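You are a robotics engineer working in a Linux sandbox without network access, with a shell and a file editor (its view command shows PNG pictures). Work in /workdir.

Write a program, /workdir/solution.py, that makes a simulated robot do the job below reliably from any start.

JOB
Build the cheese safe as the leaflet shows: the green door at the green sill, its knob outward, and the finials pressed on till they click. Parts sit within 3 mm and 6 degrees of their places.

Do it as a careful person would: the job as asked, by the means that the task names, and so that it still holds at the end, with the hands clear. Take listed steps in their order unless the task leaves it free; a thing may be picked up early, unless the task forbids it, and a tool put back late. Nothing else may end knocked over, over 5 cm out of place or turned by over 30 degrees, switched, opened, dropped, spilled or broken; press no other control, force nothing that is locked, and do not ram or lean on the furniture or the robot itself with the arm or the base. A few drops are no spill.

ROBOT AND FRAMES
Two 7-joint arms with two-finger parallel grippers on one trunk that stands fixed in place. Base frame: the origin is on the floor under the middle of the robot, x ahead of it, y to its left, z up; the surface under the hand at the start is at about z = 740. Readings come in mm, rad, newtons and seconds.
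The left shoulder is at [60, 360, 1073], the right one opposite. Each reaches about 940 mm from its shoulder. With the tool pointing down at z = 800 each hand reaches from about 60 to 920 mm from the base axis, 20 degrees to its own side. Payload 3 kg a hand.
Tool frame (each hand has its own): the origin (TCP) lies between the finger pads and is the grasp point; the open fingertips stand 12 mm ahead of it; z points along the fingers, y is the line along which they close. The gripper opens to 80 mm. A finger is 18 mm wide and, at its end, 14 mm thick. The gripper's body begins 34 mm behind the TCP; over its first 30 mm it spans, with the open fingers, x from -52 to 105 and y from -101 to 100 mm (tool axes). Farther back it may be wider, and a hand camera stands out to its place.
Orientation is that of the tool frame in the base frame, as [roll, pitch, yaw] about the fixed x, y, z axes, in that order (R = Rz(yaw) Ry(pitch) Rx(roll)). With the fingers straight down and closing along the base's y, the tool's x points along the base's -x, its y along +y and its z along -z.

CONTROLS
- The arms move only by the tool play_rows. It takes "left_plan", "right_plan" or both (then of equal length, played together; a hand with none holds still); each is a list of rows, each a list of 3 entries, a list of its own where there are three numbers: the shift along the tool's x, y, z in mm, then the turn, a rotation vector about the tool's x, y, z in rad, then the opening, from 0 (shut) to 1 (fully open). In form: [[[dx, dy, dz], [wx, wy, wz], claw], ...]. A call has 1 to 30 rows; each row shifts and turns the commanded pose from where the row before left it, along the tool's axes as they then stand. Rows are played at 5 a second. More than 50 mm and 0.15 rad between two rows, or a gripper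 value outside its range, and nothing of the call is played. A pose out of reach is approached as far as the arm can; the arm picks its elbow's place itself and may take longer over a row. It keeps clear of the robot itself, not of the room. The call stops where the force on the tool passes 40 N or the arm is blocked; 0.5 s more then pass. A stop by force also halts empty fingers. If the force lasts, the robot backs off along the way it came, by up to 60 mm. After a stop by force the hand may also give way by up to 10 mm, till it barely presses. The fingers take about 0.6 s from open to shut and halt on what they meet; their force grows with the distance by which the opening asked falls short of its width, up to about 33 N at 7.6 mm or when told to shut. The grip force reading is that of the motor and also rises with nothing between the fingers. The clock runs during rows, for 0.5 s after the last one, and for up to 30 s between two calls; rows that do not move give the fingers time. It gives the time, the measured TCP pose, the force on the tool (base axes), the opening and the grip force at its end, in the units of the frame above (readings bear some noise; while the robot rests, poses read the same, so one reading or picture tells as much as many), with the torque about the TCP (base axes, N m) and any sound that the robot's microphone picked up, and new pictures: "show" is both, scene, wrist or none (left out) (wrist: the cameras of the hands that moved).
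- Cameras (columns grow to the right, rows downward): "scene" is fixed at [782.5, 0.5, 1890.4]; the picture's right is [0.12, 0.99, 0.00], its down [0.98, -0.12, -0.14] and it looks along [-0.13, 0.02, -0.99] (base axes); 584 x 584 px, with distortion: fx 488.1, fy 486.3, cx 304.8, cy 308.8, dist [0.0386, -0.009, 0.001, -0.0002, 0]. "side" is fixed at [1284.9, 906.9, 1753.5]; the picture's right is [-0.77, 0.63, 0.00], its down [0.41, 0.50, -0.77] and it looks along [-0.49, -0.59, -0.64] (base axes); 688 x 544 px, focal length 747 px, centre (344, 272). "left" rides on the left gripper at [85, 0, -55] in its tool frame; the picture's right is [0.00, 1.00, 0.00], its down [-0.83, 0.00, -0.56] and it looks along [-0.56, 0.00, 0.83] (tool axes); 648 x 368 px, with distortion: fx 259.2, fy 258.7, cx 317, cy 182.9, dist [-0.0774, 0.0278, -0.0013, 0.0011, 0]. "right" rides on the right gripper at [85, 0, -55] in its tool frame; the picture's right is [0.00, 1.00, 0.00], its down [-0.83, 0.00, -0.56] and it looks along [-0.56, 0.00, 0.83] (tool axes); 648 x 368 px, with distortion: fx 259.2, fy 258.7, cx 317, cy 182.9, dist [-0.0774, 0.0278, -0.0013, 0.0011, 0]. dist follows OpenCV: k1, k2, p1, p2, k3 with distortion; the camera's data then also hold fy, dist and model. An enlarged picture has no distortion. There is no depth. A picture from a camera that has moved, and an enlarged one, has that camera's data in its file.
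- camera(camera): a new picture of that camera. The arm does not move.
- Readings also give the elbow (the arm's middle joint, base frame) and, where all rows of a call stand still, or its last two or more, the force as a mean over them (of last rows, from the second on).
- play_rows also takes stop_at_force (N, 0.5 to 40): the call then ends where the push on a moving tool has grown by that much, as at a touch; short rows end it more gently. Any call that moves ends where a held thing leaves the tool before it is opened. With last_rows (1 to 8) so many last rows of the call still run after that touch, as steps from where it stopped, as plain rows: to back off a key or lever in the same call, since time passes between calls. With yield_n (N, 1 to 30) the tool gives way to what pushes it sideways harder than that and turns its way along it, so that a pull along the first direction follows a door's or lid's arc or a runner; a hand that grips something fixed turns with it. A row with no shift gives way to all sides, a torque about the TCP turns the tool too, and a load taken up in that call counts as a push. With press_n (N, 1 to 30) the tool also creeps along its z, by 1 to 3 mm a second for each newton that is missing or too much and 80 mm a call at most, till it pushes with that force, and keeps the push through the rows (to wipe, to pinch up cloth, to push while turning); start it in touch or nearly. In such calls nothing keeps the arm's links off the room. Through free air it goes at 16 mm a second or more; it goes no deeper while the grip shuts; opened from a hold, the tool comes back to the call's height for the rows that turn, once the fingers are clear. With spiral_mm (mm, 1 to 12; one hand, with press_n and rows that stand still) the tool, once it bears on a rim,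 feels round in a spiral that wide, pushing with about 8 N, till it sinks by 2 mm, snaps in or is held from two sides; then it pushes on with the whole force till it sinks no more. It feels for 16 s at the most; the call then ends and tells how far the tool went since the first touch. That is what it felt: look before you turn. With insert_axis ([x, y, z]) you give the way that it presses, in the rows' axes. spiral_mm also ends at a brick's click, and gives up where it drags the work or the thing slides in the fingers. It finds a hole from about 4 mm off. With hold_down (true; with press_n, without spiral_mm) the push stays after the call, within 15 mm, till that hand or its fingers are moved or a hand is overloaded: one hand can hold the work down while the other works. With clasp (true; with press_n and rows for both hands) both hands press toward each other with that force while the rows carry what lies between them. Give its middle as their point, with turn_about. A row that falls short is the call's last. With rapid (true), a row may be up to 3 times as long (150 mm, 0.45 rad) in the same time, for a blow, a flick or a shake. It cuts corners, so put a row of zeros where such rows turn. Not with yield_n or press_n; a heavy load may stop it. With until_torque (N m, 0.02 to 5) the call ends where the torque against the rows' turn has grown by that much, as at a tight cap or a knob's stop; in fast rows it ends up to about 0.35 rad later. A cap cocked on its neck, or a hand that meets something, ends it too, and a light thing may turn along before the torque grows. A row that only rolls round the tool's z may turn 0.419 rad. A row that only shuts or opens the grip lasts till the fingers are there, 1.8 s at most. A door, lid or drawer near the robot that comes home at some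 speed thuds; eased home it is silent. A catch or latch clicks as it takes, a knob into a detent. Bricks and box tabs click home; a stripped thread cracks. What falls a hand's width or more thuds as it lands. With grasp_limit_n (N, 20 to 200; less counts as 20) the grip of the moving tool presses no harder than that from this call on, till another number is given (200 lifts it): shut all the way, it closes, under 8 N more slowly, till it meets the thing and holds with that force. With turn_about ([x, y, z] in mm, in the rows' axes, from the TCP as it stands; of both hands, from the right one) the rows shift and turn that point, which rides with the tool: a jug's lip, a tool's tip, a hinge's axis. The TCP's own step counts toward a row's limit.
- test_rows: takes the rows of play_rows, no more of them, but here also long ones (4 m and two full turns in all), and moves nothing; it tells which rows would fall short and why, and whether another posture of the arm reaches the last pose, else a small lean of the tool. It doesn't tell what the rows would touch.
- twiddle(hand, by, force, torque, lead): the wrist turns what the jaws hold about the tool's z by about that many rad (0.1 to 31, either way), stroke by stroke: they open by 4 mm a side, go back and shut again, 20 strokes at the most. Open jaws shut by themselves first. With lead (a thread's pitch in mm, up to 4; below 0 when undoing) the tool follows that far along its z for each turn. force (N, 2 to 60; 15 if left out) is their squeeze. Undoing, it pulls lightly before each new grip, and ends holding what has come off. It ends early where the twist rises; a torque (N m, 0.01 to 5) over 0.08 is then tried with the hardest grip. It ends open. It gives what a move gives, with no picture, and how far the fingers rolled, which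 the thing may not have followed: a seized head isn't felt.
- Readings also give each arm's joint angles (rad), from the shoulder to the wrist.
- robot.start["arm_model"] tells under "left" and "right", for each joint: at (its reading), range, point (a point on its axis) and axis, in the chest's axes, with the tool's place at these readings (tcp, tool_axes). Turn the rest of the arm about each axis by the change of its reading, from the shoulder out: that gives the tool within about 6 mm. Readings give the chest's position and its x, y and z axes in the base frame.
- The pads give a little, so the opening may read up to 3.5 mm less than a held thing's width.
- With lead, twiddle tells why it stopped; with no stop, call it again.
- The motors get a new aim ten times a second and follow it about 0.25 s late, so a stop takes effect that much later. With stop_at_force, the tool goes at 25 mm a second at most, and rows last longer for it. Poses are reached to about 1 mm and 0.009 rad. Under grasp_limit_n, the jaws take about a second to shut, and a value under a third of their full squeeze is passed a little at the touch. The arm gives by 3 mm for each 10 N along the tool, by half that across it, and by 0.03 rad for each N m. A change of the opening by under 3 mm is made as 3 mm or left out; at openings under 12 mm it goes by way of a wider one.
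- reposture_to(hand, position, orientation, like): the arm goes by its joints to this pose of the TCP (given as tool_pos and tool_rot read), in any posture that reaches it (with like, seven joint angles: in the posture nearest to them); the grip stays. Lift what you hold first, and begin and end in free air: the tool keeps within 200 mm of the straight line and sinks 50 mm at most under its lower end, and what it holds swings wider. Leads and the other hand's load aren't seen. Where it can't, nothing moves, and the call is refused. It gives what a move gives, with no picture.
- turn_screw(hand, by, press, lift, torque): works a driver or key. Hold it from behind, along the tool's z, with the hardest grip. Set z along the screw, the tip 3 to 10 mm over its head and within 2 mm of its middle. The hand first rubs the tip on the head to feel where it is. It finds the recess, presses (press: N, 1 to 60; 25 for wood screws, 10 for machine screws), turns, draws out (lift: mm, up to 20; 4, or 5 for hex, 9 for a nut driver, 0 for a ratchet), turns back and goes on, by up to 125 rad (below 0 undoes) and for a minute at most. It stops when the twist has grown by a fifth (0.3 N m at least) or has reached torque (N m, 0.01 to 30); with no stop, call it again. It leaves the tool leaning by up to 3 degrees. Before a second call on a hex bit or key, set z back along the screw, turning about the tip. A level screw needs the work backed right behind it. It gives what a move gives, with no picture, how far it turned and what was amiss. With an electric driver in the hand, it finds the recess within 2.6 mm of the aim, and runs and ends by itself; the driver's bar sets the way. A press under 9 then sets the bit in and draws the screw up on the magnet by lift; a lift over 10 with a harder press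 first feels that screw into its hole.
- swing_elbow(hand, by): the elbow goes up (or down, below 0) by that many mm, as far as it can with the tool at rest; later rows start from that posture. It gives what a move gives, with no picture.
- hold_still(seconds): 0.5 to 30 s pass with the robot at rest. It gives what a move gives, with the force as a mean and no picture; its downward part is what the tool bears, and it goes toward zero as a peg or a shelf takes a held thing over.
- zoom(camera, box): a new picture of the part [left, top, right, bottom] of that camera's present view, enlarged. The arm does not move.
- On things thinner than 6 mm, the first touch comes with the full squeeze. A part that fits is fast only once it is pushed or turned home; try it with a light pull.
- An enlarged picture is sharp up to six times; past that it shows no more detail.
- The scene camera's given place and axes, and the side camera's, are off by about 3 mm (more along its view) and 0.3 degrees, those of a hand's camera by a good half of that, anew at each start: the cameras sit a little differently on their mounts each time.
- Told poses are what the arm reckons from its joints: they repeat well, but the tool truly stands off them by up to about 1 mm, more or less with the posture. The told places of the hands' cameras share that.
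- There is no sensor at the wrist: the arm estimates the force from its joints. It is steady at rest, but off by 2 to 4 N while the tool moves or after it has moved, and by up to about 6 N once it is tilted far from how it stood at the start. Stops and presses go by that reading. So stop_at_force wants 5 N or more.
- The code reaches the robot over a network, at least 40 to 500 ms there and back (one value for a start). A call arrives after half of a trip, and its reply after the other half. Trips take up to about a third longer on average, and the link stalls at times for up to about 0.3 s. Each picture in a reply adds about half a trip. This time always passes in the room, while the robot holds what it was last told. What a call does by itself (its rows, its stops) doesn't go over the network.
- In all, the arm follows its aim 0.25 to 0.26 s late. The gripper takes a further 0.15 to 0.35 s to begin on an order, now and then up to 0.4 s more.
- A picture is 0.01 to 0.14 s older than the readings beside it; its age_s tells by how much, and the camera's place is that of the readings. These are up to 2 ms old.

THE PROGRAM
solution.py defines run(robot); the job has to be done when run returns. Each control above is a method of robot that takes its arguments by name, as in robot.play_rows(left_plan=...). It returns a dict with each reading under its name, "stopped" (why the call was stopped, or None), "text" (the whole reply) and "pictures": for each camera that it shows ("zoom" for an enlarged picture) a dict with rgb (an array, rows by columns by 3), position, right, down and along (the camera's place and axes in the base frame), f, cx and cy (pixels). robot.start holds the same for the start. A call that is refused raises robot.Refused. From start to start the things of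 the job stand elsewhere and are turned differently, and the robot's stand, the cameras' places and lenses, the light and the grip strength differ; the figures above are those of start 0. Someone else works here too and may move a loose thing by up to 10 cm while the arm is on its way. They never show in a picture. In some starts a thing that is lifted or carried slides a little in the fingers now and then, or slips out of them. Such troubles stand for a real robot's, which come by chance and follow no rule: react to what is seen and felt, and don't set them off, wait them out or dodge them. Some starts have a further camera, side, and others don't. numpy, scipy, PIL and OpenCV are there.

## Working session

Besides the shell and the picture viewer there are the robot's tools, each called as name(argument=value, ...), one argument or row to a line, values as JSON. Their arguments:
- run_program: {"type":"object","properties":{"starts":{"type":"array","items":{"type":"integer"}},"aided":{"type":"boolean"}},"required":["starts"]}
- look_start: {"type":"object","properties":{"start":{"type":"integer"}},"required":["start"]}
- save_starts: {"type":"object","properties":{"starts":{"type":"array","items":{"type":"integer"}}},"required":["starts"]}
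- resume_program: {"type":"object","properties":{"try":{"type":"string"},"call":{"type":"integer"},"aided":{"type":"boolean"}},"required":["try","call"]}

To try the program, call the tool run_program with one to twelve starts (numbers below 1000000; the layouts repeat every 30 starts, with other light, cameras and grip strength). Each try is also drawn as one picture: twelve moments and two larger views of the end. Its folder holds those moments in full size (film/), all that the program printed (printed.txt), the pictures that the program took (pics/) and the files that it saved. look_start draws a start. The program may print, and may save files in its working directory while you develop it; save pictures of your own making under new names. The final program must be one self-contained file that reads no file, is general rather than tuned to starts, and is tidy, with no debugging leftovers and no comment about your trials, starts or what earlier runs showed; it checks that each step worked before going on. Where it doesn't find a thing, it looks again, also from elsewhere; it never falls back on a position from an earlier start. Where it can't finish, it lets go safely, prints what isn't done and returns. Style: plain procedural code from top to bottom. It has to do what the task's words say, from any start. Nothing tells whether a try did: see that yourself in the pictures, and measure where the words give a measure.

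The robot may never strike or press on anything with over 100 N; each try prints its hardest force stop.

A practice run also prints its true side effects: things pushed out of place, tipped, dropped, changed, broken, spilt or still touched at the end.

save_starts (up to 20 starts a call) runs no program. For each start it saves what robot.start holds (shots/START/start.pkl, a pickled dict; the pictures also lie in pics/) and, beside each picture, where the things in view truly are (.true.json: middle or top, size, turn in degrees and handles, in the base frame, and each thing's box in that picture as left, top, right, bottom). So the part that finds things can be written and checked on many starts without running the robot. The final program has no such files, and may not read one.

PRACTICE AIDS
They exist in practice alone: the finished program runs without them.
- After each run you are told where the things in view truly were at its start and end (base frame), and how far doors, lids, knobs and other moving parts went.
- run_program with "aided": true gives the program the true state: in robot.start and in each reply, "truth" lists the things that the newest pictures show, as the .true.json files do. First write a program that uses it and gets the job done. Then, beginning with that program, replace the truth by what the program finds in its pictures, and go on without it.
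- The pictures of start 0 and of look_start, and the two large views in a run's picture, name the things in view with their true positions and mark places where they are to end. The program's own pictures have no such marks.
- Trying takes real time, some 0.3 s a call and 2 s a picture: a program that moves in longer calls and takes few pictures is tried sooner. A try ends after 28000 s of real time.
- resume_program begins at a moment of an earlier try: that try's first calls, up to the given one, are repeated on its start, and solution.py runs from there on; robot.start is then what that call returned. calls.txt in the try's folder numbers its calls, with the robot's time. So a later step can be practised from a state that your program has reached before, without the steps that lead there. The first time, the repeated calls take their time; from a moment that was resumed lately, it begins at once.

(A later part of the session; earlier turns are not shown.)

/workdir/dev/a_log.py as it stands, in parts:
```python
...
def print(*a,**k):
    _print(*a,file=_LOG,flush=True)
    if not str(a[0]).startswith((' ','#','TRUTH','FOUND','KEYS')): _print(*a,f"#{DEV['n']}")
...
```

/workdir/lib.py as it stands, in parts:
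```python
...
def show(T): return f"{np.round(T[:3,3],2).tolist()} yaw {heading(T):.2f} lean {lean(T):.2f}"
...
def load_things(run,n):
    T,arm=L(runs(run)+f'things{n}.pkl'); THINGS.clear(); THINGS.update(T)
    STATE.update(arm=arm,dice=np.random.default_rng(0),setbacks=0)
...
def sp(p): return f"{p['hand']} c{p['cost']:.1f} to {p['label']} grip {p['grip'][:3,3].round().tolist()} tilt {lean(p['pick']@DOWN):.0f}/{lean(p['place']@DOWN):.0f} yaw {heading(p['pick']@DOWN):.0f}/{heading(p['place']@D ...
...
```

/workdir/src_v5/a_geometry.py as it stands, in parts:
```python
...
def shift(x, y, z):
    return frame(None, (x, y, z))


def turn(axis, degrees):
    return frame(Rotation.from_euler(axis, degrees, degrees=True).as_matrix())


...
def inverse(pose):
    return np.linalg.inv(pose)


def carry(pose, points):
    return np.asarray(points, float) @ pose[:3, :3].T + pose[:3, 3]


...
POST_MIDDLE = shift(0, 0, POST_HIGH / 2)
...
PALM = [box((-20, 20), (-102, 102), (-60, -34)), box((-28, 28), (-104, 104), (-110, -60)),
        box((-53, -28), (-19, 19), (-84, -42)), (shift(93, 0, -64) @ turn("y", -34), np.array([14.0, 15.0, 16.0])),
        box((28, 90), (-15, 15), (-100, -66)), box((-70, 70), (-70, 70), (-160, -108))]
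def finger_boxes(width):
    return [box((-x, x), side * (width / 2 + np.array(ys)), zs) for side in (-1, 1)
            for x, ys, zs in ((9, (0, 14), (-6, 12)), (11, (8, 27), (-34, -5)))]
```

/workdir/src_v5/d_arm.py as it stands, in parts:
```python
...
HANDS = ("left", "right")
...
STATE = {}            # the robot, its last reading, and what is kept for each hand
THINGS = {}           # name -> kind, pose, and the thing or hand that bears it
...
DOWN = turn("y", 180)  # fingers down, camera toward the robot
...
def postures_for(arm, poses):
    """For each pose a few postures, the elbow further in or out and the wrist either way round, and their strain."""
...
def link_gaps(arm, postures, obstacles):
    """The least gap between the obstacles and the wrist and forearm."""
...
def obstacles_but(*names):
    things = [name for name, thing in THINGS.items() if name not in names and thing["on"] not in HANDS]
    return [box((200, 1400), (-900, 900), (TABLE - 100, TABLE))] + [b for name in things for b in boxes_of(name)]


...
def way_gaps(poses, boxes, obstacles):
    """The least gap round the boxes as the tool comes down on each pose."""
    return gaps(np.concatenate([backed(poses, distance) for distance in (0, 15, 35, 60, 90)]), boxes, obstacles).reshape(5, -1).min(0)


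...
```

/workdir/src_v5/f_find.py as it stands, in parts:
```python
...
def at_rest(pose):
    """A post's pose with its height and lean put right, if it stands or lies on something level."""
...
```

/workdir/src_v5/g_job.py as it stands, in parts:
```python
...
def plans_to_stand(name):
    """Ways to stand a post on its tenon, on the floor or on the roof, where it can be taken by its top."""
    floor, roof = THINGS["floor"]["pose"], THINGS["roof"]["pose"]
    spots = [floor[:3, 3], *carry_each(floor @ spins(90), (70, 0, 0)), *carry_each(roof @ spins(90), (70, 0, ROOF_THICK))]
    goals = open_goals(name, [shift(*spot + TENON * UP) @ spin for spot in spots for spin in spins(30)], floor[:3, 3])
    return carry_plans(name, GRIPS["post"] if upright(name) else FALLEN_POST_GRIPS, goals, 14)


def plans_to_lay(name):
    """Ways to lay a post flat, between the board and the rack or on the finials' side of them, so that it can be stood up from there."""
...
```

```bash
cd /workdir && sed -n 1,250p src/g_job.py
```

```text
# ---------------------------------------------------------------- the job

def grips_of(height, yaws, tilts, turns, thick, offset=0, cost=0):
    """Grips at a height on a thing's axis, offset toward the camera; tilt 0 is along that axis, and above 0 the camera dips."""
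    return [(cost + min((tilt / 25) ** 2, 4), shift(0, 0, height) @ turn("z", yaw) @ DOWN @ shift(offset, 0, 0) @ turn("y", -tilt), turns, thick)
            for yaw in yaws for tilt in tilts]


def side_grips(height, yaws, tilts, turns, cost=0):
    """Grips from the side, short enough of the axis for the fingertips to clear what the thing lies on."""
    return [grip for sign in (-1, 1) for grip in grips_of(height, yaws, sign * np.array(tilts), turns, 24, sign * 5.5, cost)]


def slab_grips(kind, yaws):
    """The pads go under the top rail, beside the door's knob, so that the rail rests on them; failing that, on the rail."""
    return (grips_of(112, yaws, (0, 8, -8, 14, -14), TURNS[kind], 2, 23)
            + grips_of(129, yaws, (0, 10, 20, -15, -30), TURNS[kind], 6, 23, 4))


def rough_grips(name):
    """Grips on a finial from above, at any angle to its axis."""
    pose = THINGS[name]["pose"]
    middle = inverse(pose) @ along(UP, carry(pose, FINIAL_MIDDLE), pose[:3, 2])
    return [(height + 3 * abs(np.sin(2 * yaw * DEG)) + (tilt / 30) ** 2, middle @ shift(0, 0, height) @ turn("z", yaw) @ DOWN @ turn("y", tilt),
             spins(360), FINIAL_HIGH * abs(np.sin(yaw * DEG)) + 24 * abs(np.cos(yaw * DEG)))
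            for height in (5, 9) for yaw in range(0, 360, 30) for tilt in range(-45, 46, 15)]


SQUARE = (0, 90, 180, 270)
GRIPS = {"post": grips_of(135, SQUARE, (0, 15, -15, -30), TURNS["post"], 24),
         "panel": slab_grips("panel", (90,)),
         "door": slab_grips("door", (90, 270)),
         "roof": grips_of(32, (0,), (0, 15, -15, -30), TURNS["roof"], 26),
         "finial": grips_of(17, (0,), (0, 20, -20, -40), TURNS["finial"], 24) + grips_of(23, (0,), (0,), spins(15), 24, 0, 2)}
FALLEN_POST_GRIPS = [grip for height, tilts, cost in (
    (137, (45, 60, 70, 80, 90), 0.5), (122, (45, 60, 70, 80, 90), 0), (95, (60, 75, 90, 105), 0), (65, (60, 90, 120), 1),
    (35, (60, 90, 105, 120), 2), (14, (90, 100, 110, 120, 135), 3), (2, (90, 100, 110, 120, 135), 4))
    for grip in side_grips(height, SQUARE, tilts, TURNS["post"], cost)]
LYING_FINIAL_GRIPS = side_grips(16, (0,), (60, 70, 80, 90), spins(180))
UPENDED_FINIAL_GRIPS = side_grips(16, (0,), (120, 135, 150), spins(30))
LEDGES = [turn("z", yaw) @ shift(82, y, ROOF_TOP) for yaw in SQUARE for y in (-25, 0, 25)]
# How high over its seat a part may first touch, and from how high it is measured against the safe.
ENTRY = {"post": TENON, "panel": PIN_TOP, "door": PIN_TOP, "roof": PIN_TOP - POST_HIGH, "finial": PIN_TOP - ROOF_TOP}
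HOVER = {"post": 60, "panel": PIN_TOP + 25, "door": PIN_TOP + 25, "roof": 45, "finial": 30}
PROBES = [(0, 0), (0, 0), (1.5, 0), (-1.5, 0), (0, 1.5), (0, -1.5), (3, 0), (-3, 0), (1.5, 1.5), (-1.5, -1.5), (1.5, -1.5), (-1.5, 1.5),
          (0, 3), (0, -3), (4.5, 0), (-4.5, 0)]
ROUNDS = 40           # how often the work may be taken up again in all
PATIENCE = 8          # and how often without a part coming into place


def move_held(name, pose, step=FAST):
    """Moves the hand so that the thing it holds comes to the pose."""
    hand = THINGS[name]["on"]
    move(hand, pose @ inverse(THINGS[name]["pose"]) @ tool(hand), step=step)


def easiest(costs_of):
    """The hand and the choice that cost least; the other hand is parked."""
    costs = np.array([costs_of(hand) for hand in HANDS])
    if not np.isfinite(costs).any():
        raise Trouble("no hand reaches there")
    which, best = np.unravel_index((costs + variety(costs.shape)).argmin(), costs.shape)
    park(HANDS[1 - which])
    return HANDS[which], best


def approach(name, plans):
    """Goes over the thing for the first plan that the arm can follow, and gives that plan."""
    for plan in islice(plans, 10):
        hand = plan["hand"]
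        park(other_hand(hand))
        STATE["opening"][hand] = plan["opening"]
        travel(hand, aloft(hand, plan["pick"]), plan["posture"])
        if reaches(hand, plan["path"]):
            return plan
    raise Trouble(f"there is no way to move the {name}")


def last_look(name, hand):
    """Puts right where a thing is from just over it."""
    thing, views = THINGS[name], [look(hand, room_of(name, 10))]
    kind, axes = thing["kind"], frame(None, room_of(name).mean(0))
    if kind in FLAT:
        refit(name, views, (6, 6, 0.5, 0, 0, 4), axes, [thing["pose"] @ turn("y", tip) for tip in (0, -7, 7)])
        thing["pose"] = levelled(thing["pose"])
    else:
        refit(name, views, (6, 6, 2, 0, 0, 0 if kind == "finial" and upright(name) else 4), axes)
    if kind == "finial":
        rest_finial(name)
    if kind == "door" and agreement(views, KNOB, thing["pose"] @ turn("z", 180)) > max(agreement(views, KNOB, thing["pose"]), 0):
        thing["pose"] = thing["pose"] @ turn("z", 180)
        raise Trouble("the door's knob is on its other side")


def take(name, plan):
    """Picks a thing up as planned and carries it over its goal."""
    hand, thing = plan["hand"], THINGS[name]
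    on_thing = inverse(thing["pose"]) @ plan["pick"]
    distance = room_of(name)[:, 2].max() + 32 - plan["pick"][2, 3]
    hover = backed(plan["pick"], distance)
    move(hand, at_height(hover, max(hover[2, 3], CLEAR)), hover, step=30)
    last_look(name, hand)
    pick = thing["pose"] @ on_thing
    move(hand, backed(pick, distance - 10), step=SLOW)
    if feel_to(hand, pick, 10) > 3:
        raise Trouble(f"the fingers met something over the {name}")
    set_jaws(hand, 0)
    if not max(min(plan["thick"], 24) - 5, 1) < reading(hand, "width") < plan["thick"] + 3:
        raise Trouble(f"the fingers did not close on the {name}")
    thing["way back"] = dict(plan, home=thing["pose"], bearer=thing["on"])
    thing.update(on=hand, pose=tool(hand) @ inverse(plan["grip"]))
    move(hand, raised(STATE["aim"][hand], 25), step=6)
    rise(hand, plan["high"])
    move(hand, *plan["across"])


def measure(name, bearer, seat, earlier=()):
    """Measures the held part and, unless that hides it, what is to bear it, in one picture.
    The hand's own camera sees a panel edge-on, so the other hand's looks as well."""
    hand, kind = THINGS[name]["on"], THINGS[name]["kind"]
    goal = THINGS[bearer]["pose"] @ seat
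    views = [look(hand, np.vstack([room_of(name, 8), carry(goal, corners_of([box((-60, 60), (-60, 60), (0, ENTRY[kind]))]))]))]
    if kind not in FLAT:
        refit_held(name, views)
    if kind != "roof":
        refit_bearer(bearer, [*earlier, *views])
    if kind in FLAT:
        across = look_across(other_hand(hand), np.vstack([room_of(name, 15), room_of(bearer)]), goal[:3, 0])
        refit_held(name, views + [in_step(across, bearer)])
    return views


def lower(name, goal, entry, probe=(0, 0)):
    """Lowers the held thing on to the goal, off by the probe, and tells whether it got there; if not, it is lifted clear again."""
    thing, hand = THINGS[name], THINGS[name]["on"]
    side = unit(tool(hand)[:3, 1] * [1, 1, 0])
    over = shift(*(probe[0] * np.cross(side, UP) + probe[1] * side + (entry + 4) * UP)) @ goal
    if feel_to(hand, over @ inverse(thing["pose"]) @ tool(hand), 10) < 2.5:
        miss = (over[:3, 3] - thing["pose"][:3, 3]) * [1, 1, 0]
        if np.abs(miss).max() > 0.6:
            move(hand, shift(*miss) @ STATE["aim"][hand])
        feel_to(hand, raised(STATE["aim"][hand], -entry - 13), 8)
    height = thing["pose"][2, 3] - goal[2, 3]
    if abs(height) > 6:
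        move(hand, raised(STATE["aim"][hand], max(entry + 6 - height, 6)), step=SLOW)
    if height < -6:
        raise Trouble(f"there is nothing under the {name}")
    return height < 6


def feel_in(name, bearer, seat, entry):
    """Brings the held part into a seat; after a miss it is measured again and tried a little aside."""
    kind = THINGS[name]["kind"]
    from_high = [] if kind in FLAT else measure(name, bearer, seat)
    for attempt, probe in enumerate(PROBES):
        if attempt < 2 or attempt % 2 == 0:
            move_held(name, raised(THINGS[bearer]["pose"] @ seat, HOVER[kind] + 7 * (attempt % 3)), 25)
            measure(name, bearer, seat, from_high if kind == "finial" else [])
        if lower(name, THINGS[bearer]["pose"] @ seat, entry, probe):
            return
    raise Trouble(f"the {name} would not go in")


def let_go(name, opening):
    hand = THINGS[name]["on"]
    THINGS[name]["on"] = None
    set_jaws(hand, opening)
    move(hand, backed(STATE["aim"][hand], 40), step=SLOW)


def press(hand, clicks, most):
    """Pushes down from a light touch, harder and harder up to the given force, till there is one more click."""
    touch = STATE["aim"][hand]
    for depth in range(4, 36, 2):
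        if STATE["clicks"] > clicks or reading(hand, "force")[2] > most or play(hand, [raised(touch, -depth)], step=1.5):
            break
        STATE["aim"][hand] = raised(touch, -depth)
    play(hand, [touch], step=GENTLE)
    return STATE["clicks"] > clicks


def press_head(name):
    """Presses a finial that sits on its pin home with the shut fingertips."""
    head, clicks = carry(THINGS[name]["pose"], [0, 0, FINIAL_HIGH + 12]), STATE["clicks"]
    poses = np.concatenate([shift(*head) @ spins(30) @ DOWN @ turn("y", tilt) for tilt in (0, 15, -15, 30)])
    hand, best = easiest(lambda hand: pose_costs(hand, poses, 0, obstacles_but(name)) + np.repeat([0, 1, 1, 3], 12))
    STATE["opening"][hand] = 0
    travel(hand, aloft(hand, poses[best]))
    move(hand, raised(poses[best], 40), raised(poses[best], 15), step=25)
    feel_to(hand, raised(poses[best], -4), 6, GENTLE)
    THINGS[name]["clicked"] = press(hand, clicks, 40)
    move(hand, raised(STATE["aim"][hand], 30), step=SLOW)
    if not THINGS[name]["clicked"]:
        raise Trouble(f"the {name} did not click")


def set_in(name, plan):
    """Puts the held part into its place in the safe, lets go and looks whether it sits there or has stuck higher up."""
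    hand, thing, clicks = plan["hand"], THINGS[name], STATE["clicks"]
    kind = thing["kind"]
    seat = inverse(THINGS["floor"]["pose"]) @ plan["place"] @ inverse(plan["grip"])
    feel_in(name, "floor", seat, ENTRY[kind])
    thing["clicked"] = kind == "finial" and press(hand, clicks, 30)
    let_go(name, plan["opening"])
    thing.update(pose=THINGS["floor"]["pose"] @ seat, read=False)
    starts = [raised(thing["pose"], height) for height in (0, *np.arange(10, min(ENTRY[kind], 30) + 5, 6))]
    views = [look(hand, room_of(name, 15))] + ([in_step(look(other_hand(hand), room_of(name, 60)), "floor")] if kind in FLAT else [])
    refit(name, views, (3, 3, 3, 1, 1, 0 if kind == "finial" else 2), None, starts, 0.2)
    if not note_seat(name):
        raise Trouble(f"the {name} does not sit in its place")
    STATE["setbacks"] = 0


def set_down(name, plan):
    """Sets the held thing down on the planned spot and looks how it has come to rest."""
    hand, goal = plan["hand"], plan["place"] @ inverse(plan["grip"])
    move_held(name, raised(goal, 45), 25)
    if lean(goal) < 1:
        refit_held(name, [look(hand, room_of(name, 15))])
        if not lower(name, goal, 6):
            raise Trouble(f"something is in the way of the {name}")
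    else:
        feel_to(hand, raised(STATE["aim"][hand], -53), 7)
    let_go(name, plan["opening"])
    (inspect_post if THINGS[name]["kind"] == "post" else inspect_finial)(name)


def put_back(name):
    """Returns a held thing to where it was taken; if that has failed before, sets it down where it is."""
    thing = THINGS[name]
    hand, plan = thing["on"], thing.pop("way back", None)
    if plan:
        way = [at_height(plan["pick"], plan["high"]), *plan["across"]]
        nearest = np.argmin([sum(apart(pose, at_height(tool(hand), plan["high"]))) for pose in way])
        rise(hand, plan["high"], 20)
        move(hand, *way[nearest::-1])
    if plan and plan["bearer"] == "rack":
        feel_in(name, "rack", inverse(THINGS["rack"]["pose"]) @ plan["home"], 18)
    else:
        feel_to(hand, raised(STATE["aim"][hand], TABLE - room_of(name)[:, 2].min() - 4), 6)
    let_go(name, plan["opening"] if plan else 50)


def free_hands():
    for hand in HANDS:
        if held_by(hand):
            put_back(held_by(hand))
        elif tool(hand)[2, 3] < CLEAR - 5:
```

```bash
cd /workdir && sed -n 250,500p src/g_job.py
```

```text
        elif tool(hand)[2, 3] < CLEAR - 5:
            set_jaws(hand, min(max(STATE["opening"][hand], reading(hand, "width") + 12, 36), OPEN))
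            play(hand, [backed(STATE["aim"][hand], 40)], SLOW)


def plans_to_seats(name, seat_costs):
    kind = THINGS[name]["kind"]
    goals = [(cost, THINGS["floor"]["pose"] @ SEATS[kind][k], k) for k, cost in seat_costs.items() if upright(name)]
    return carry_plans(name, GRIPS[kind], goals, 44 if kind in FLAT else 20)


def supposing(poses, question):
    """The answer to the question if things were at these poses."""
    now = {name: THINGS[name]["pose"] for name in poses}
    for name, pose in poses.items():
        THINGS[name]["pose"] = pose
    answer = question()
    for name, pose in now.items():
        THINGS[name]["pose"] = pose
    return answer


def open_goals(name, poses, near):
    """Those poses at which a post is clear of all other things, the ones near the point at less cost."""
    room = gaps(raised(np.array(poses), 26), POST["bulk"], obstacles_but(name))
    return [(np.linalg.norm(pose[:3, 3] - near) / 150, pose, None) for gap, pose in zip(room, poses) if gap > 20]


def plans_to_stand(name):
    """Ways to stand a post on its tenon, on the floor or on the roof, where it can be taken by its top."""
    floor, roof = THINGS["floor"]["pose"], THINGS["roof"]["pose"]
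    spots = [floor[:3, 3], *carry_each(floor @ spins(90), (70, 0, 0)), *carry_each(roof @ spins(90), (70, 0, ROOF_THICK))]
    goals = open_goals(name, [shift(*spot + TENON * UP) @ spin for spot in spots for spin in spins(30)], floor[:3, 3])
    return carry_plans(name, GRIPS["post"] if upright(name) else FALLEN_POST_GRIPS, goals, 14)


def plans_to_lay(name):
    """Ways to lay a post flat, between the board and the rack or on the finials' side of them, so that it can be stood up from there."""
    board, pose = THINGS["board"]["pose"], THINGS[name]["pose"]
    rack_y = carry(inverse(board), THINGS["rack"]["pose"][:3, 3])[1]
    spots = carry(board, [(x, y, 100) for x in range(-90, 240, 46) for y in np.linspace(0, rack_y, 13)])
    spots[:, 2] = top_under(spots)
    ways = [shift(*spot + 16 * UP) @ spin for spot in spots for spin in spins(45)]
    ways = [way for way in ways if np.ptp(top_under(carry(way, [(x, y, 30) for x in (-40, 0, 40) for y in (-14, 14)]))) < 1]
    rolls = turn("y", 90) @ spins(90) @ inverse(POST_MIDDLE)
    goals = open_goals(name, [way @ roll for way in ways for roll in rolls], pose[:3, 3])
    goals = [goals[k] for k in STATE["dice"].permutation(len(goals))[:500]]
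    for plan in islice(carry_plans(name, FALLEN_POST_GRIPS, goals, 12), 20):
        if supposing({name: plan["place"] @ inverse(plan["grip"])}, lambda: next(plans_to_stand(name), None)):
            yield plan


def plans_to_ledge(name):
    """Ways to stand a finial on the edge of the safe's roof."""
    goals = [(0, THINGS["floor"]["pose"] @ ledge, None) for ledge in LEDGES]
    return carry_plans(name, GRIPS["finial"] if upright(name) else LYING_FINIAL_GRIPS, goals, 14)


def barred_later(name, pose):
    """Whether a finial at this pose could not be taken once the safe is roofed."""
    roofed = {other: THINGS["floor"]["pose"] @ seat for kind in SEATS for other, seat in zip(named(kind), SEATS[kind])}
    return supposing({**roofed, name: pose}, lambda: next(plans_to_ledge(name), {"cost": np.inf})["cost"] > 8)


def plans_aside(name):
    """Ways to put a finial down in the open, on or beside the roof board, so that it can be taken from there."""
    board, pose = THINGS["board"]["pose"], THINGS[name]["pose"]
    side = np.sign(carry(inverse(board), THINGS["floor"]["pose"][:3, 3])[1])
    spots = [carry(board, (x, -side * 180, 0)) for x in (10, 90)] + [carry(board, (118, -side * y, BOARD_THICK)) for y in (0, 70)]
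    rests = [np.eye(4)] if upright(name) else [shift(0, 0, 16) @ spin @ turn("y", 90) @ shift(*-FINIAL_MIDDLE) for spin in spins(45)]
    poses = np.array([shift(*spot) @ rest for spot in spots for rest in rests])
    room = gaps(poses, FINIAL["bulk"], boxes_but(name, "board"))
    goals = [(0, goal, None) for gap, goal in zip(room, poses) if gap > 20 and not barred_later(name, goal)]
    if upright(name):
        return carry_plans(name, GRIPS["finial"], goals, 12)
    return carry_plans(name, UPENDED_FINIAL_GRIPS if lean(pose) > 150 else LYING_FINIAL_GRIPS + rough_grips(name), goals, 12)


def carry_out(name, plans):
    plan = approach(name, plans)
    STATE["in work"] = name
    take(name, plan)
    (set_down if plan["label"] is None else set_in)(name, plan)
    STATE["in work"] = None


def carry_first(choices):
    """Carries out the first of the (name, way to plan) for which there is a plan."""
    for name, way in choices:
        plans = way(name)
        first = next(plans, None)
        if first:
            return carry_out(name, chain([first], plans))
    raise Trouble("there is no way to take the next part")


def seat_choices(kind):
    """Shares out the free seats among the loose parts so that all are within reach; parts out of the rack and hard ones come first."""
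    names, seats = loose(kind), free_seats(kind)
    costs = np.array([[next(plans_to_seats(name, {k: 0}), {"cost": 50})["cost"] for k in seats] for name in names])
    for row, column in sorted(zip(*linear_sum_assignment(costs)), key=lambda pair: (THINGS[names[pair[0]]]["on"] == "rack", -(costs[pair] % 50))):
        yield names[row], partial(plans_to_seats, seat_costs={k: 0 if k == seats[column] else 10 for k in seats})


def read_posts(names):
    """Finds which way these posts' grooves face, unless that is known; one that is wrong in the safe counts as loose again."""
    names = [name for name in names if not THINGS[name].get("read")]
    views = look_round(np.vstack([room_of(name) for name in names]), 3 if names[0] in built() else 2) if names else []
    for name in names:
        seat = THINGS[name]["pose"]
        read_grooves(name, views)
        if name in built():
            THINGS[name].update({"pose": seat} if apart(seat, THINGS[name]["pose"])[1] < 45 else {"on": None})


def place_posts():
    for _ in range(16):
        read_posts(loose("post") or named("post"))
        if not loose("post"):
            return
        fallen = [name for name in loose("post") if not upright(name)]
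        carry_first(chain(((name, plans_to_stand) for name in fallen), seat_choices("post"),
                          ((name, plans_to_lay) for name in fallen), ((name, plans_to_stand) for name in loose("post"))))
    raise Trouble("the posts would not all go in")


def place_roof():
    """The held roof hides the safe, so the hand that is to carry it looks first."""
    hand = next(plans_to_seats("roof", {0: 0}), {"hand": "left"})["hand"]
    refit_bearer("floor", look_round(room_of("floor") + 100 * UP, 2, [hand]))
    carry_out("roof", plans_to_seats("roof", {0: 0}))


def place_finials():
    for name in loose("finial"):
        inspect_finial(name)
    for _ in range(16):
        for name in named("finial"):
            if name in built() and not THINGS[name].get("clicked"):
                press_head(name)
        if not free_seats("finial"):
            return
        ways = [partial(plans_to_seats, seat_costs=dict.fromkeys(free_seats("finial"), 0)), plans_to_ledge, plans_aside]
        carry_first((name, way) for way in ways for name in loose("finial"))
    raise Trouble("the finials would not all go on")


def clear_strays():
    """Moves aside each finial that lies too close to the floor, as far as the fingers can get at it yet."""
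    for name in loose("finial"):
        if np.abs(carry(inverse(THINGS["floor"]["pose"]) @ THINGS[name]["pose"], FINIAL_MIDDLE)[:2]).max() < 230:
            inspect_finial(name)
            plans = list(islice(plans_aside(name), 10)) if barred_later(name, THINGS[name]["pose"]) else []
            if plans:
                carry_out(name, plans)


def draw_floor_near(force):
    """Slides the floor, pressing on it with the force, to the middle between rack and roof board, near enough for both arms."""
    floor, rack = THINGS["floor"]["pose"], THINGS["rack"]["pose"]
    middle = (rack[:3, 3] + THINGS["roof"]["pose"][:3, 3]) / 2
    if built() or floor[0, 3] < max(rack[0, 3] - 35, 600) + 30:
        return
    home = shift(max(rack[0, 3] - 35, 600), middle[1], floor[2, 3]) @ turn("z", heading(rack) + np.round((heading(floor) - heading(rack)) / 90) * 90)
    toward = unit(carry(inverse(floor), home[:3, 3]))
    grips = np.concatenate([shift(*toward * lead + 12 * UP) @ spins(90) @ DOWN for lead in (20, 55)])
    hand, best = easiest(lambda hand: sum(pose_costs(hand, raised(end, 8) @ grips, OPEN, obstacles_but("floor")) for end in (floor, home)))
    grip = grips[best]
    STATE["opening"][hand] = 64
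    travel(hand, at_height(home @ grip, HIGH))
    move(hand, raised(floor @ grip, 190))
    find_again("floor", [look(hand, room_of("floor", 60))])
    if apart(floor, THINGS["floor"]["pose"])[0] > 12:
        return
    floor = THINGS["floor"]["pose"]
    move(hand, raised(floor @ grip, 15), step=30)
    if feel_to(hand, raised(floor @ grip, -6), 6, GENTLE) > 2:
        play(hand, [], rests=5, press_n=force)
        before = tool(hand)
        play(hand, [home @ inverse(floor) @ STATE["aim"][hand]], step=5, press_n=force)
        set_pose("floor", at_height(levelled(tool(hand) @ inverse(before) @ floor), floor[2, 3]))
    play(hand, [raised(STATE["aim"][hand], 25)], step=SLOW)
    move(hand, raised(STATE["aim"][hand], 170))
    find_again("floor", [look(hand, room_of("floor", 80))])


def take_stock(round_number):
    """Looks over the table for the safe and for each part whose place is in doubt."""
    overview = survey(round_number)
    if not THINGS:
        find_kit(overview, round_number < 2)
    else:
        find_again("floor", overview)
        for name in ("rack", "board"):
            with suppress(Trouble):
                find_again(name, overview)
    name = STATE.pop("in work", None)
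    if name in THINGS and name not in built():
        lose(name)
    for name in missing("panel", "door", "roof"):
        find_slab(name, overview)
    for name in missing("post"):
        find_post(name)
    for name in missing("finial"):
        find_finial(name, overview)


def build():
    for force in (15, 15, 18, 12):
        draw_floor_near(force)
    if loose("roof"):
        clear_strays()
    place_posts()
    for kind in FLAT:
        while loose(kind):
            carry_first(seat_choices(kind))
    if loose("roof"):
        place_roof()
    place_finials()


def run(robot):
    begin(robot)
    for hand in HANDS:
        calibrate(hand)
    for round_number in range(ROUNDS):
        try:
            free_hands()
            take_stock(round_number)
            build()
            break
        except (Trouble, robot.Refused) as trouble:
            print("Taking stock again:", trouble)
            STATE["setbacks"] += 1
        if STATE["setbacks"] > PATIENCE:
            break
    for step in (free_hands, free_hands, partial(park, "left"), partial(park, "right")):
        try:
            step()
        except (Trouble, robot.Refused) as trouble:
            print("While drawing back:", trouble)
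    undone = [name for name in PARTS if name not in built() or (name in named("finial") and not THINGS[name].get("clicked"))]
    print("Not in place: " + ", ".join(undone) if undone else "The cheese safe is built.")
```

```bash
cd /workdir && cat > t34.py <<'EOF'
from lib import *
import sys
load_things('025_start0',3)
for n,t in THINGS.items(): print(n,t['on'],show(t['pose']))
n='post 3'
floor=THINGS['floor']['pose']
for label,p in (('floor mid',floor[:3,3]+[0,0,12]),('table',carry(THINGS['board']['pose'],(200,-150,12)))):
  for yaw in (0,45,90,135,180,225,270,315):
    THINGS[n]['pose']=shift(*p)@turn('z',yaw)@turn('y',90)@inverse(POST_MIDDLE)
    t=time.time(); print(label,np.round(p),yaw,[sp(p) for p in islice(plans_to_stand(n),1)],round(time.time()-t,1))
EOF
python t34.py
```

```text
floor None [610.72, 48.18, 764.0] yaw 5.83 lean 0.00
roof board [592.92, 311.99, 762.0] yaw 87.66 lean 0.00
rack None [617.11, -245.38, 740.0] yaw 0.12 lean 0.00
board None [623.1, 309.56, 740.0] yaw -2.51 lean 0.00
leaflet None [341.32, 365.15, 740.0] yaw -0.25 lean 0.00
post 1 floor [539.26, -39.53, 764.0] yaw 5.83 lean 0.00
panel 1 rack [512.2, -285.61, 752.0] yaw 0.12 lean 0.00
post 2 floor [682.19, 135.89, 764.0] yaw -174.17 lean 0.00
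panel 2 rack [582.2, -285.46, 752.0] yaw 0.12 lean 0.00
panel 3 rack [652.2, -285.3, 752.0] yaw 0.12 lean 0.00
post 4 floor [698.43, -23.28, 764.0] yaw 95.83 lean 0.00
door rack [722.2, -285.15, 752.0] yaw 0.12 lean 0.00
finial 1 None [744.0, 396.0, 752.0] yaw 0.00 lean 0.00
finial 2 None [741.0, 336.0, 752.0] yaw 0.00 lean 0.00
finial 3 None [736.97, 217.51, 751.78] yaw 0.00 lean 0.00
finial 4 None [739.68, 277.68, 751.75] yaw 0.00 lean 0.00
post 3 None [686.58, -173.35, 790.03] yaw -2.29 lean 90.39
floor mid [611.  48. 776.] 0 [] 0.9
floor mid [611.  48. 776.] 45 [] 0.8
floor mid [611.  48. 776.] 90 [] 0.7
floor mid [611.  48. 776.] 135 ['right c6.2 to None grip [-6.0, 0.0, 122.0] tilt 20/70 yaw 135/90 at [618.0, -27.0, 898.0]'] 2.7
floor mid [611.  48. 776.] 180 ['left c6.9 to None grip [-6.0, 0.0, 95.0] tilt 0/90 yaw -0/60 at [593.0, 247.0, 881.0]'] 1.0
floor mid [611.  48. 776.] 225 [] 0.9
floor mid [611.  48. 776.] 270 [] 0.8
floor mid [611.  48. 776.] 315 [] 1.3
table [816. 151. 752.] 0 [] 1.1
table [816. 151. 752.] 45 [] 1.0
table [816. 151. 752.] 90 ['left c8.7 to None grip [-6.0, 0.0, 137.0] tilt 20/70 yaw -90/180 at [675.0, 55.0, 913.0]'] 1.5
table [816. 151. 752.] 135 [] 1.1
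table [816. 151. 752.] 180 [] 1.0
table [816. 151. 752.] 225 [] 0.9
table [816. 151. 752.] 270 [] 1.4
table [816. 151. 752.] 315 [] 1.2
```

```bash
cd /workdir && cat > t35.py <<'EOF'
from lib import *
import sys
load_things('025_start0',3)
n='post 3'; THINGS[n]['pose']=at_rest(THINGS[n]['pose']); print(THINGS[n]['pose'].round(2))
_cp=carry_plans
def carry_plans(name,grips,goals,spare):
    print('goals',len(goals))
    for p in _cp(name,grips,goals,spare):
        print('   ',sp(p)); yield p
_wp=with_paths
def with_paths(name,options):
    r=_wp(name,options); print('with_paths',len(options),len(r)); return r
print([sp(p) for p in islice(plans_to_lay(n),1)])
EOF
python t35.py | head -80
```

```text
[[-0.0000e+00  1.0000e+00 -8.0000e-02  6.8658e+02]
 [ 0.0000e+00 -8.0000e-02 -1.0000e+00 -1.7335e+02]
 [-1.0000e+00 -0.0000e+00  0.0000e+00  7.8000e+02]
 [ 0.0000e+00  0.0000e+00  0.0000e+00  1.0000e+00]]
[]
```

```bash
cd /workdir && ls runs/025_start0 | head -20; grep -rn "post" runs/025_start0/*.txt | tail -8 | cut -c1-300; sed -i 's/^_cp=carry_plans/import lib\n_cp=carry_plans/; s/^print(\[sp(p) for p in islice(plans_to_lay/lib.carry_plans=carry_plans; lib.with_paths=with_paths\nprint([sp(p) for p in islice(plans_to_lay/' t35.py; python t35.py | head -60
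```

```text
calls.pkl
calls.txt
film
film.png
fits.pkl
log.txt
pics
printed.txt
solution.py
things1.pkl
things2.pkl
things3.pkl
things4.pkl
things5.pkl
runs/025_start0/log.txt:106:TRUTH at stock floor [612, 49, 752] 96; post [699, -22, 842] 95; post [679, -250, 780] 176 t90; post [683, 137, 842] -174; post [540, -39, 842] 6; door [731, -285, 821] 90; panel [648, -285, 821] 90 t7; panel [585, -285, 821] 90; panel [515, -285, 821] 90; roof [593, 314,
runs/025_start0/log.txt:107:FOUND floor [610.6, 47.9, 764.0] y5.8 l0.0; roof [592.7, 312.3, 762.0] y87.7 l0.0; rack [617.1, -245.9, 740.0] y-0.1 l0.0; board [622.9, 309.9, 740.0] y-2.5 l0.0; leaflet [341.3, 365.2, 740.0] y-0.2 l0.0; finial 1 [744.0, 396.0, 752.0] y0.0 l0.0; finial 2 [741.0, 336.0, 7
runs/025_start0/log.txt:114:TRUTH at stock floor [612, 49, 752] 96; post [699, -22, 842] 95; post [679, -250, 780] 176 t90; post [683, 137, 842] -174; post [540, -39, 842] 6; door [731, -285, 821] 90; panel [648, -285, 821] 90 t7; panel [585, -285, 821] 90; panel [515, -285, 821] 90; roof [593, 314,
runs/025_start0/log.txt:115:FOUND floor [610.8, 48.0, 764.0] y5.6 l0.0; roof [592.6, 312.5, 762.0] y87.7 l0.0; rack [620.5, -244.9, 740.0] y0.1 l0.0; board [622.8, 310.1, 740.0] y-2.5 l0.0; leaflet [341.3, 365.2, 740.0] y-0.2 l0.0; finial 1 [744.0, 396.0, 752.0] y0.0 l0.0; finial 2 [741.0, 336.0, 75
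runs/025_start0/log.txt:119:Not in place: post 3, panel 1, panel 2, panel 3, door, roof, finial 1, finial 2, finial 3, finial 4
runs/025_start0/printed.txt:1:Taking stock again: the post 3 slipped out of the fingers #61
runs/025_start0/printed.txt:2:SLID post #125 s0.53 d[0.3, 1.9, 26.0] r[-0.0, 0.4, 0.3] #125
runs/025_start0/printed.txt:8:Not in place: post 3, panel 1, panel 2, panel 3, door, roof, finial 1, finial 2, finial 3, finial 4 #252
[[-0.0000e+00  1.0000e+00 -8.0000e-02  6.8658e+02]
 [ 0.0000e+00 -8.0000e-02 -1.0000e+00 -1.7335e+02]
 [-1.0000e+00 -0.0000e+00  0.0000e+00  7.8000e+02]
 [ 0.0000e+00  0.0000e+00  0.0000e+00  1.0000e+00]]
goals 500
with_paths 0 0
with_paths 6 6
    right c10.6 to None grip [-6.0, 0.0, 14.0] tilt 10/10 yaw 85/135 at [527.0, 74.0, 786.0]
goals 108
    right c10.9 to None grip [-6.0, 0.0, 14.0] tilt 10/10 yaw 85/135 at [529.0, 120.0, 786.0]
goals 108
    right c11.1 to None grip [-6.0, 0.0, 2.0] tilt 20/20 yaw 85/-180 at [491.0, -150.0, 788.0]
goals 108
    right c11.1 to None grip [-6.0, 0.0, 2.0] tilt 10/10 yaw 85/135 at [519.0, 82.0, 786.0]
goals 108
[]
```

```bash
cd /workdir && cat > t36.py <<'EOF'
from lib import *
import sys,lib
load_things('025_start0',3)
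n='post 3'
floor=THINGS['floor']['pose']
print({h:STATE['arm'][h]['range'].round(2).tolist() for h in HANDS})
print(STATE['arm']['right']['points'].round(0), STATE['arm']['right']['tool'][:3,3])
def detail(hand,P,ob,opening=38):
    g1=way_gaps(P[None],PALM,ob)[0]; g2=way_gaps(P[None],finger_boxes(opening),ob)[0]
    po,co=postures_for(STATE['arm'][hand],P[None]); po,co=po[0],co[0]
    lg=link_gaps(STATE['arm'][hand],po,ob)
    return f"palm {g1:.0f} fing {g2:.0f} "+" ".join(f"{c:.1f}/{l:.0f}" for c,l in zip(co,lg) if np.isfinite(c))
THINGS[n]['pose']=shift(800,0,2000)
for k in ('post 1','post 2','post 4'): del THINGS[k]
ob=obstacles_but(n)
for tilt in (45,60,70,80,90):
  for sign in (1,-1):
    for yaw in (0,45,90,135,180,-135,-90,-45):
        P=shift(*floor[:3,3]+[0,0,12+122])@turn('z',yaw)@DOWN@turn('y',-sign*tilt)
        d=detail('right',P,ob)
        if len(d)>17: print(sign*tilt,yaw,np.round(P[:3,2],1),d)
EOF
python t36.py
```

```text
{'left': [[-2.86, 2.86], [-1.73, 1.73], [-2.86, 2.86], [0.1, 3.04], [-2.86, 2.86], [-0.58, 3.12], [-3.65, 2.08]], 'right': [[-2.86, 2.86], [-1.73, 1.73], [-2.86, 2.86], [0.1, 3.04], [-2.86, 2.86], [-0.58, 3.12], [-3.65, 2.08]]}
[[  60. -360. 1073.]
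 [  60. -360. 1073.]
 [  37. -368. 1388.]
 [ 112. -335. 1394.]
 [ 448. -187. 1254.]
 [ 448. -187. 1254.]
 [ 529. -152. 1147.]] [ 528.6 -151.7 1047.3]
45 0 [ 0.7  0.  -0.7] palm 30 fing 30 0.3/30 0.6/30
45 45 [ 0.5  0.5 -0.7] palm 30 fing 30 1.1/30 1.0/20 0.4/30 1.1/2 1.1/30 1.1/30
45 90 [ 0.   0.7 -0.7] palm 30 fing 30 0.2/30 0.2/30 0.2/30 0.2/30 0.3/30 0.3/30
45 135 [-0.5  0.5 -0.7] palm 30 fing 30 0.1/30 0.1/30 0.1/30 0.2/30 0.2/30
-45 90 [-0.  -0.7 -0.7] palm 30 fing 30 1.1/30 1.1/30 1.0/30 1.0/30 1.4/30 1.4/30
-45 135 [ 0.5 -0.5 -0.7] palm 30 fing 30 0.1/30 0.1/30 0.1/15 0.2/30 0.2/30
-45 180 [ 0.7 -0.  -0.7] palm 30 fing 30 0.2/30 0.3/30 0.4/30
-45 -135 [ 0.5  0.5 -0.7] palm 30 fing 30 2.1/19 1.1/-4 0.4/30
-45 -90 [-0.   0.7 -0.7] palm 30 fing 30 0.2/30 0.2/30 1.5/30
-45 -45 [-0.5  0.5 -0.7] palm 30 fing 30 0.1/30 0.1/30 0.1/30 0.1/30 0.2/30
60 45 [ 0.6  0.6 -0.5] palm 30 fing 30 1.9/30
60 90 [ 0.   0.9 -0.5] palm 30 fing 30 0.3/30 0.3/30 0.3/30 2.1/6 0.4/21 0.4/15
60 135 [-0.6  0.6 -0.5] palm 30 fing 30 0.1/30 0.1/30 0.1/30 0.2/30 0.2/30
-60 135 [ 0.6 -0.6 -0.5] palm 30 fing 30 0.1/3 0.1/3 0.2/-5 0.3/8 0.3/8
-60 180 [ 0.9 -0.  -0.5] palm 30 fing 30 0.4/30 0.4/30 0.5/30
-60 -135 [ 0.6  0.6 -0.5] palm 30 fing 30 1.9/30
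-60 -90 [-0.   0.9 -0.5] palm 30 fing 30 0.3/30 0.3/30 0.4/21
-60 -45 [-0.6  0.6 -0.5] palm 30 fing 30 0.1/30 0.1/30 0.1/30 0.2/30
70 0 [ 0.9  0.  -0.3] palm 26 fing 30 1.6/-55
70 90 [ 0.   0.9 -0.3] palm 30 fing 30 0.3/27 0.3/27 0.3/27 2.1/-18 0.6/0 0.8/-10
70 135 [-0.7  0.7 -0.3] palm 30 fing 30 0.1/22 0.1/22 0.1/30 0.3/11 0.3/11
-70 135 [ 0.7 -0.7 -0.3] palm 30 fing 30 0.2/-31 0.2/-31 0.2/-31 0.3/-30 0.3/-30
-70 180 [ 0.9 -0.  -0.3] palm 26 fing 30 0.4/30 0.5/24 0.6/30
-70 -90 [-0.   0.9 -0.3] palm 30 fing 30 0.3/27 0.3/27 0.6/0
-70 -45 [-0.7  0.7 -0.3] palm 30 fing 30 0.1/23 0.1/22 0.1/30 0.1/30 0.3/11
80 90 [ 0.   1.  -0.2] palm 30 fing 30 0.3/-5 0.3/-5 0.3/-4 2.9/-34 0.8/2 1.7/-26
80 135 [-0.7  0.7 -0.2] palm 30 fing 30 0.2/-16 0.2/-16 0.2/-7 0.5/-21 0.5/-21
-80 135 [ 0.7 -0.7 -0.2] palm 30 fing 30 0.2/-38 0.2/-38 0.2/-31 0.3/-45 0.3/-45
-80 180 [ 1.  -0.  -0.2] palm 30 fing 30 0.5/21 0.5/24 0.7/20
-80 -90 [-0.   1.  -0.2] palm 30 fing 30 0.3/-5 0.3/-4 0.8/2
-80 -45 [-0.7  0.7 -0.2] palm 30 fing 30 0.2/-16 0.2/-7 0.2/-7 0.5/-21
90 90 [ 0.  1. -0.] palm 20 fing 30 0.4/-1 0.4/-1 0.4/-1 0.9/-1
90 135 [-0.7  0.7 -0. ] palm 20 fing 30 0.5/-38 0.5/-38 0.5/-29 1.0/-50 1.0/-50
-90 135 [ 0.7 -0.7 -0. ] palm 18 fing 30 0.2/-50 0.2/-51 0.2/-57 0.3/-48 0.3/-48
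-90 180 [ 1. -0. -0.] palm 21 fing 30 0.5/14 0.5/-3 0.8/21
-90 -135 [ 0.7  0.7 -0. ] palm 30 fing 30 2.5/-1
-90 -90 [-0.  1. -0.] palm 30 fing 30 0.4/-1 0.4/-1 0.9/-1
-90 -45 [-0.7  0.7 -0. ] palm 30 fing 30 0.5/-37 0.5/-38 0.5/-29 0.5/-29 1.0/-50
```

```bash
cd /workdir && cat t25.py | head -40; ls runs | tail -20; cat dev/y_drop.py; cat dev/a_log.py dev/c_diag.py
```

```text
from lib import *
import lib,sys
def load_drops(n):
    d=runs(n); out,arm=L(d+'drops.pkl')
    for o in out:
        o['views']=[dict(v,rgb=as_view(picture(d,v['tag']))['rgb']) for v in o['views']]
    STATE.update(arm=arm,dice=np.random.default_rng(0),setbacks=0)
    return out
if __name__=='__main__':
    o=load_drops(sys.argv[1])[int(sys.argv[2])]
    print([(v['size'].tolist(),v['f'].round().tolist(),v['dist'] is None) for v in o['views']])
    tile([np.clip(v['rgb'],0,255).astype(np.uint8) for v in o['views'][::3]+o['views'][1:2]],'pics/a.png',2)
018_start6
019_start0
019_start18
020_start0
020_start6
021_start0
021_start6
022_start0
022_start18
022_start6
023_start0
023_start6
024_start1
024_start2
024_start4
024_start7
025_start0
025_start18
025_start3
025_start6
def _run(robot):
    begin(robot)
    for hand in HANDS: calibrate(hand)
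    take_stock(0); draw_floor_near()
    rng=np.random.default_rng(int(abs(robot.start['left_tool_pos'][0])*10)); out=[]
    for k in range(rng.integers(0,3)):
        try: place_next('post')
        except Trouble as e: print(e); free_hands()
    for kind in ['post']*len(loose('post'))+['panel']:
        try:
            name=loose(kind)[rng.integers(len(loose(kind)))]
            plan=approach(name,plans_to_seats(name,dict.fromkeys(free_seats(kind),0))); h=plan['hand']
            k=rng.integers(-3,14); plan['across']=plan['across'][:k+1] if k>=0 else [at_height(plan['pick'],plan['high']+1)]
            take(name,plan)
            where=THINGS.pop(name)['pose'][:3,3]
            set_jaws(h,OPEN); STATE['robot'].hold_still(seconds=2)
            pts=corners_of([box(where[0]+np.array([-190,190]),where[1]+np.array([-190,190]),(TABLE,TABLE+60))])
            V=look_round(pts,3,backs=(100,160),steps=[(-40,0,0),(0,-40*np.sign(where[1]),0)])
            t=[]
            for c in STATE['camera']: STATE['robot'].camera(camera=c); t+=DEV['truth']
            t=list({(x['name'],str(x.get('centre'))):x for x in t}.values())
            out.append(dict(kind=kind,where=where,views=[{a:b for a,b in v.items() if a!='rgb'} for v in V],truth=t,things=pickle.loads(pickle.dumps(THINGS))))
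            print('drop',kind,k,where.round(),'; '.join(f"{[int(v) for v in x['centre']]} t{x['tilt']}" for x in t if x['name'].split()[-1] in('post','panel','door') and x.get('tilt',0)>1))
        except Trouble as e:
            print('T',e)
            if name in THINGS: free_hands(); del THINGS[name]
    pickle.dump((out,STATE['arm']),open('drops.pkl','wb'))


# ================================================================ DEV
import pickle, time as _time
_print=print
_LOG=open('log.txt','w')
def print(*a,**k):
    _print(*a,file=_LOG,flush=True)
    if not str(a[0]).startswith((' ','#','TRUTH','FOUND','KEYS')): _print(*a,f"#{DEV['n']}")
DEV={'seen':set(),'n':0,'pic':0,'fits':[],'t0':_time.time()}
def _show(T): return f"{np.round(T[:3,3],1).tolist()} y{heading(T):.1f} l{lean(T):.1f}"
class _Robot:
    def __init__(s,r): s.r=r; s.start=r.start; s.Refused=r.Refused
    def __getattr__(s,n):
        f=getattr(s.r,n)
        def g(**k):
            DEV['n']+=1
            try: r=f(**k)
            except s.r.Refused as e:
                print(f"    #{DEV['n']} {n} REFUSED {str(e)[:200]}"); raise
            if n=='test_rows':
                if 'every row is in reach' not in r['text']: print('    test_rows',r['text'][:400].replace('\n',' / '))
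                DEV['tr']=1; return r
            DEV.setdefault('calls',[]).append((n,k,{a:b for a,b in r.items() if a not in('pictures','truth')}))
            for c,p in (r.get('pictures') or {}).items(): p['tag']=DEV['pic']; DEV['pic']+=1
            if 'truth' in r and r['truth']:
                DEV['truth']=r['truth']
                new=[x for x in r['truth'] if 'centre' in x and (x['name'],str(x['centre']),x.get('tilt')) not in DEV['seen']]
                DEV['seen']|={(x['name'],str(x['centre']),x.get('tilt')) for x in new}
                if not r.get('pictures'): new=[x for x in new if min(np.linalg.norm(np.array(x['centre'])-r[h+'_tool_pos']) for h in HANDS)>110]
                if new: print(f"      true#{DEV['n']}",'; '.join(f"{x['name'].split()[-1]} {[int(v) for v in x['centre']]} {x.get('yaw') or 0:.0f}"+(f" t{x['tilt']:.0f}" if x.get('tilt') else '') for x in new))
            ex=[l for l in r['text'].split('\n') if l and not l.startswith(('left_','right_','chest','time','left joints','right joints','truth','stops so far'))]
            if n in('play_rows','reposture_to','hold_still') and (r['stopped'] or ex):
                h='left' if 'left_plan' in k or k.get('hand')=='left' else 'right'
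                print(f"    #{DEV['n']} {h[0]} {r[h+'_tool_pos']} F{r[h+'_force']} w{r[h+'_width']} {({a:b for a,b in k.items() if 'plan' not in a and a!='insert_axis'} if n=='play_rows' else n)} | "+' / '.join(ex).replace('the force on the tool changed by as much as was asked','TOUCH').replace("; the commanded pose now lies on the row's line, as far along as the tool got",'')[:260])
            return r
        return g
_as_view=as_view
def as_view(p,correction=(0,0,0)):
    v=_as_view(p,correction); v['tag']=p.get('tag'); return v
def _kind(model): return next((k for k,m in SHAPES.items() if m['edges'].shape==model['edges'].shape and np.allclose(m['edges'],model['edges'],atol=1e-4)),'comb')
_fit=fit
def fit(views,model,pose,spread,axes=None,others=()):
    P,s=_fit(views,model,pose,spread,axes,others)
    if not DEV.get('quiet'):
        A=pose if axes is None else axes; D=inverse(A)@P@inverse(pose)@A
        kind=_kind(model)
        print(f"    fit{len(DEV['fits'])} {kind} {[v.get('tag') for v in views]} s{s:.2f} d{np.round(D[:3,3],1).tolist()} r{np.round(rotvec(D[:3,:3])/DEG,1).tolist()} -> {_show(P)}")
        DEV['fits'].append(dict(views=[{k:x for k,x in v.items() if k!='rgb'} for v in views],model=kind if kind!='comb' else model,pose=pose,spread=spread,axes=axes,others=others,result=P))
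    return P,s
_approach=approach
def approach(name,plans):
    p=_approach(name,plans)
    print(f"#{DEV['n']} t{STATE['reading']['time']:.0f} plan {name}:", f"{p['hand']} c{p['cost']:.1f} to {p['label']} tilt {lean(p['pick']@DOWN):.0f}/{lean(p['place']@DOWN):.0f} yaw {heading(p['pick']@DOWN):.0f}/{heading(p['place']@DOWN):.0f} q{p['posture'].round(1).tolist()} w{p['thick']}")
    return p
_run=run
def run(robot):
    for c,p in robot.start['pictures'].items(): p['tag']=f'000_{c}'
    DEV['truth']=robot.start.get('truth'); DEV['seen']={(x['name'],str(x.get('centre')),x.get('tilt')) for x in DEV['truth'] or []}
    try: _run(_Robot(robot))
    finally:
        pickle.dump(DEV['fits'],open('fits.pkl','wb')); pickle.dump(DEV['calls'],open('calls.pkl','wb')); print('calls',DEV['n'],'sim',STATE['reading']['time'],'real',round(_time.time()-DEV['t0']))
def _truth_dump(tag):
    t=[]
    for c in STATE['camera']:
        if c not in HANDS: STATE['robot'].camera(camera=c); t+=DEV['truth'] or []
    t={(x['name'],str(x.get('centre'))):x for x in t}.values()
    print('TRUTH',tag,'; '.join(f"{x['name'].split()[-1]} {[int(v) for v in x['centre']]} {x.get('yaw') or 0:.0f}"+(f" t{x['tilt']}" if x.get('tilt') else '') for x in t if 'centre' in x and x['name'].split()[-1] in('floor','post','panel','door','roof','finial')))
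_ts=take_stock
def take_stock(n):
    DEV['quiet']=n==0
    try: _ts(n)
    finally:
        DEV['quiet']=False
        if n: _truth_dump('at stock'); pickle.dump((THINGS,STATE['arm']),open(f'things{n}.pkl','wb'))
    print('FOUND','; '.join(f"{n} {_show(t['pose'])}" for n,t in THINGS.items() if 'seat' not in t and (n.split()[0] not in('post','panel','door') or t['pose'][2,2]<.99)))
_find=find
def find(kind,views,near=None):
    P=_find(kind,views,near)
    m=SEARCHES[kind]
    print('    find',kind,None if P is None else (round(_fit(views,m[0],P,(1,1,3,0,0,.5))[1],2), float(round(colour_at(views,carry(P,m[3]),m[4]),2)) if m[3] else ''))
    return P
_rg=read_grooves
def read_grooves(name,views):
    DEV['quiet']=True
    try: _rg(name,views)
    finally: DEV['quiet']=False
    P=THINGS[name]['pose']; print('    grooves',name,_show(P))
_fi=finial_in
def finial_in(views,point):
    DEV['quiet']=True; P=_fi(views,point); DEV['quiet']=False
    print('    finial_in',[v['tag'] for v in views],np.round(point).tolist(),None if P is None else (np.round(carry(P,[0,0,16.5]),1).tolist(),np.round(P[:3,2],2).tolist()))
    return P
_bf=best_fit
def best_fit(views,model,starts,spread,axes=None,others=()):
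    q=DEV.get('quiet'); DEV['quiet']=True
    P,s=_bf(views,model,starts,spread,axes,others); DEV['quiet']=q
    pose=starts[0]; A=pose if axes is None else axes; D=inverse(A)@P@inverse(pose)@A
    kind=_kind(model)
    print(f"    fit{len(DEV['fits'])} {kind}{'H' if DEV.get('held') else '' if len(starts)==1 else '*'} {[v.get('tag') for v in views]} s{s:.2f} d{np.round(D[:3,3],1).tolist()} r{np.round(rotvec(D[:3,:3])/DEG,1).tolist()} -> {_show(P)}")
    if DEV.get('held') and (apart(D,np.eye(4))[0]>5 or apart(D,np.eye(4))[1]>4): print(f"SLID {kind} #{DEV['n']} s{s:.2f} d{np.round(D[:3,3],1).tolist()} r{np.round(rotvec(D[:3,:3])/DEG,1).tolist()}")
    DEV['fits'].append(dict(views=[{k:x for k,x in v.items() if k!='rgb'} for v in views],model=kind if kind!='comb' else model,pose=pose,starts=starts,spread=spread,axes=axes,others=others,result=P))
    return P,s
_rh=refit_held
def refit_held(name,views):
    DEV['held']=True
    try: _rh(name,views)
    finally: DEV['held']=False
_fp=fit_post
def fit_post(views,middle,others):
    DEV['quiet']=True; P,s=_fp(views,middle,others); DEV['quiet']=False
    print(f"    fit_post from {middle[:3,3].round().tolist()} s{s:.2f} mid {carry(P,[0,0,78]).round(1).tolist()} z{P[:3,2].round(2).tolist()} x{P[:3,0].round(2).tolist()}")
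    return P,s
_gs=green_spot
def green_spot(*a):
    r=_gs(*a); print(f"    green {r[0]:.2f} {r[1].tolist()}"); return r
PATIENCE=4
```

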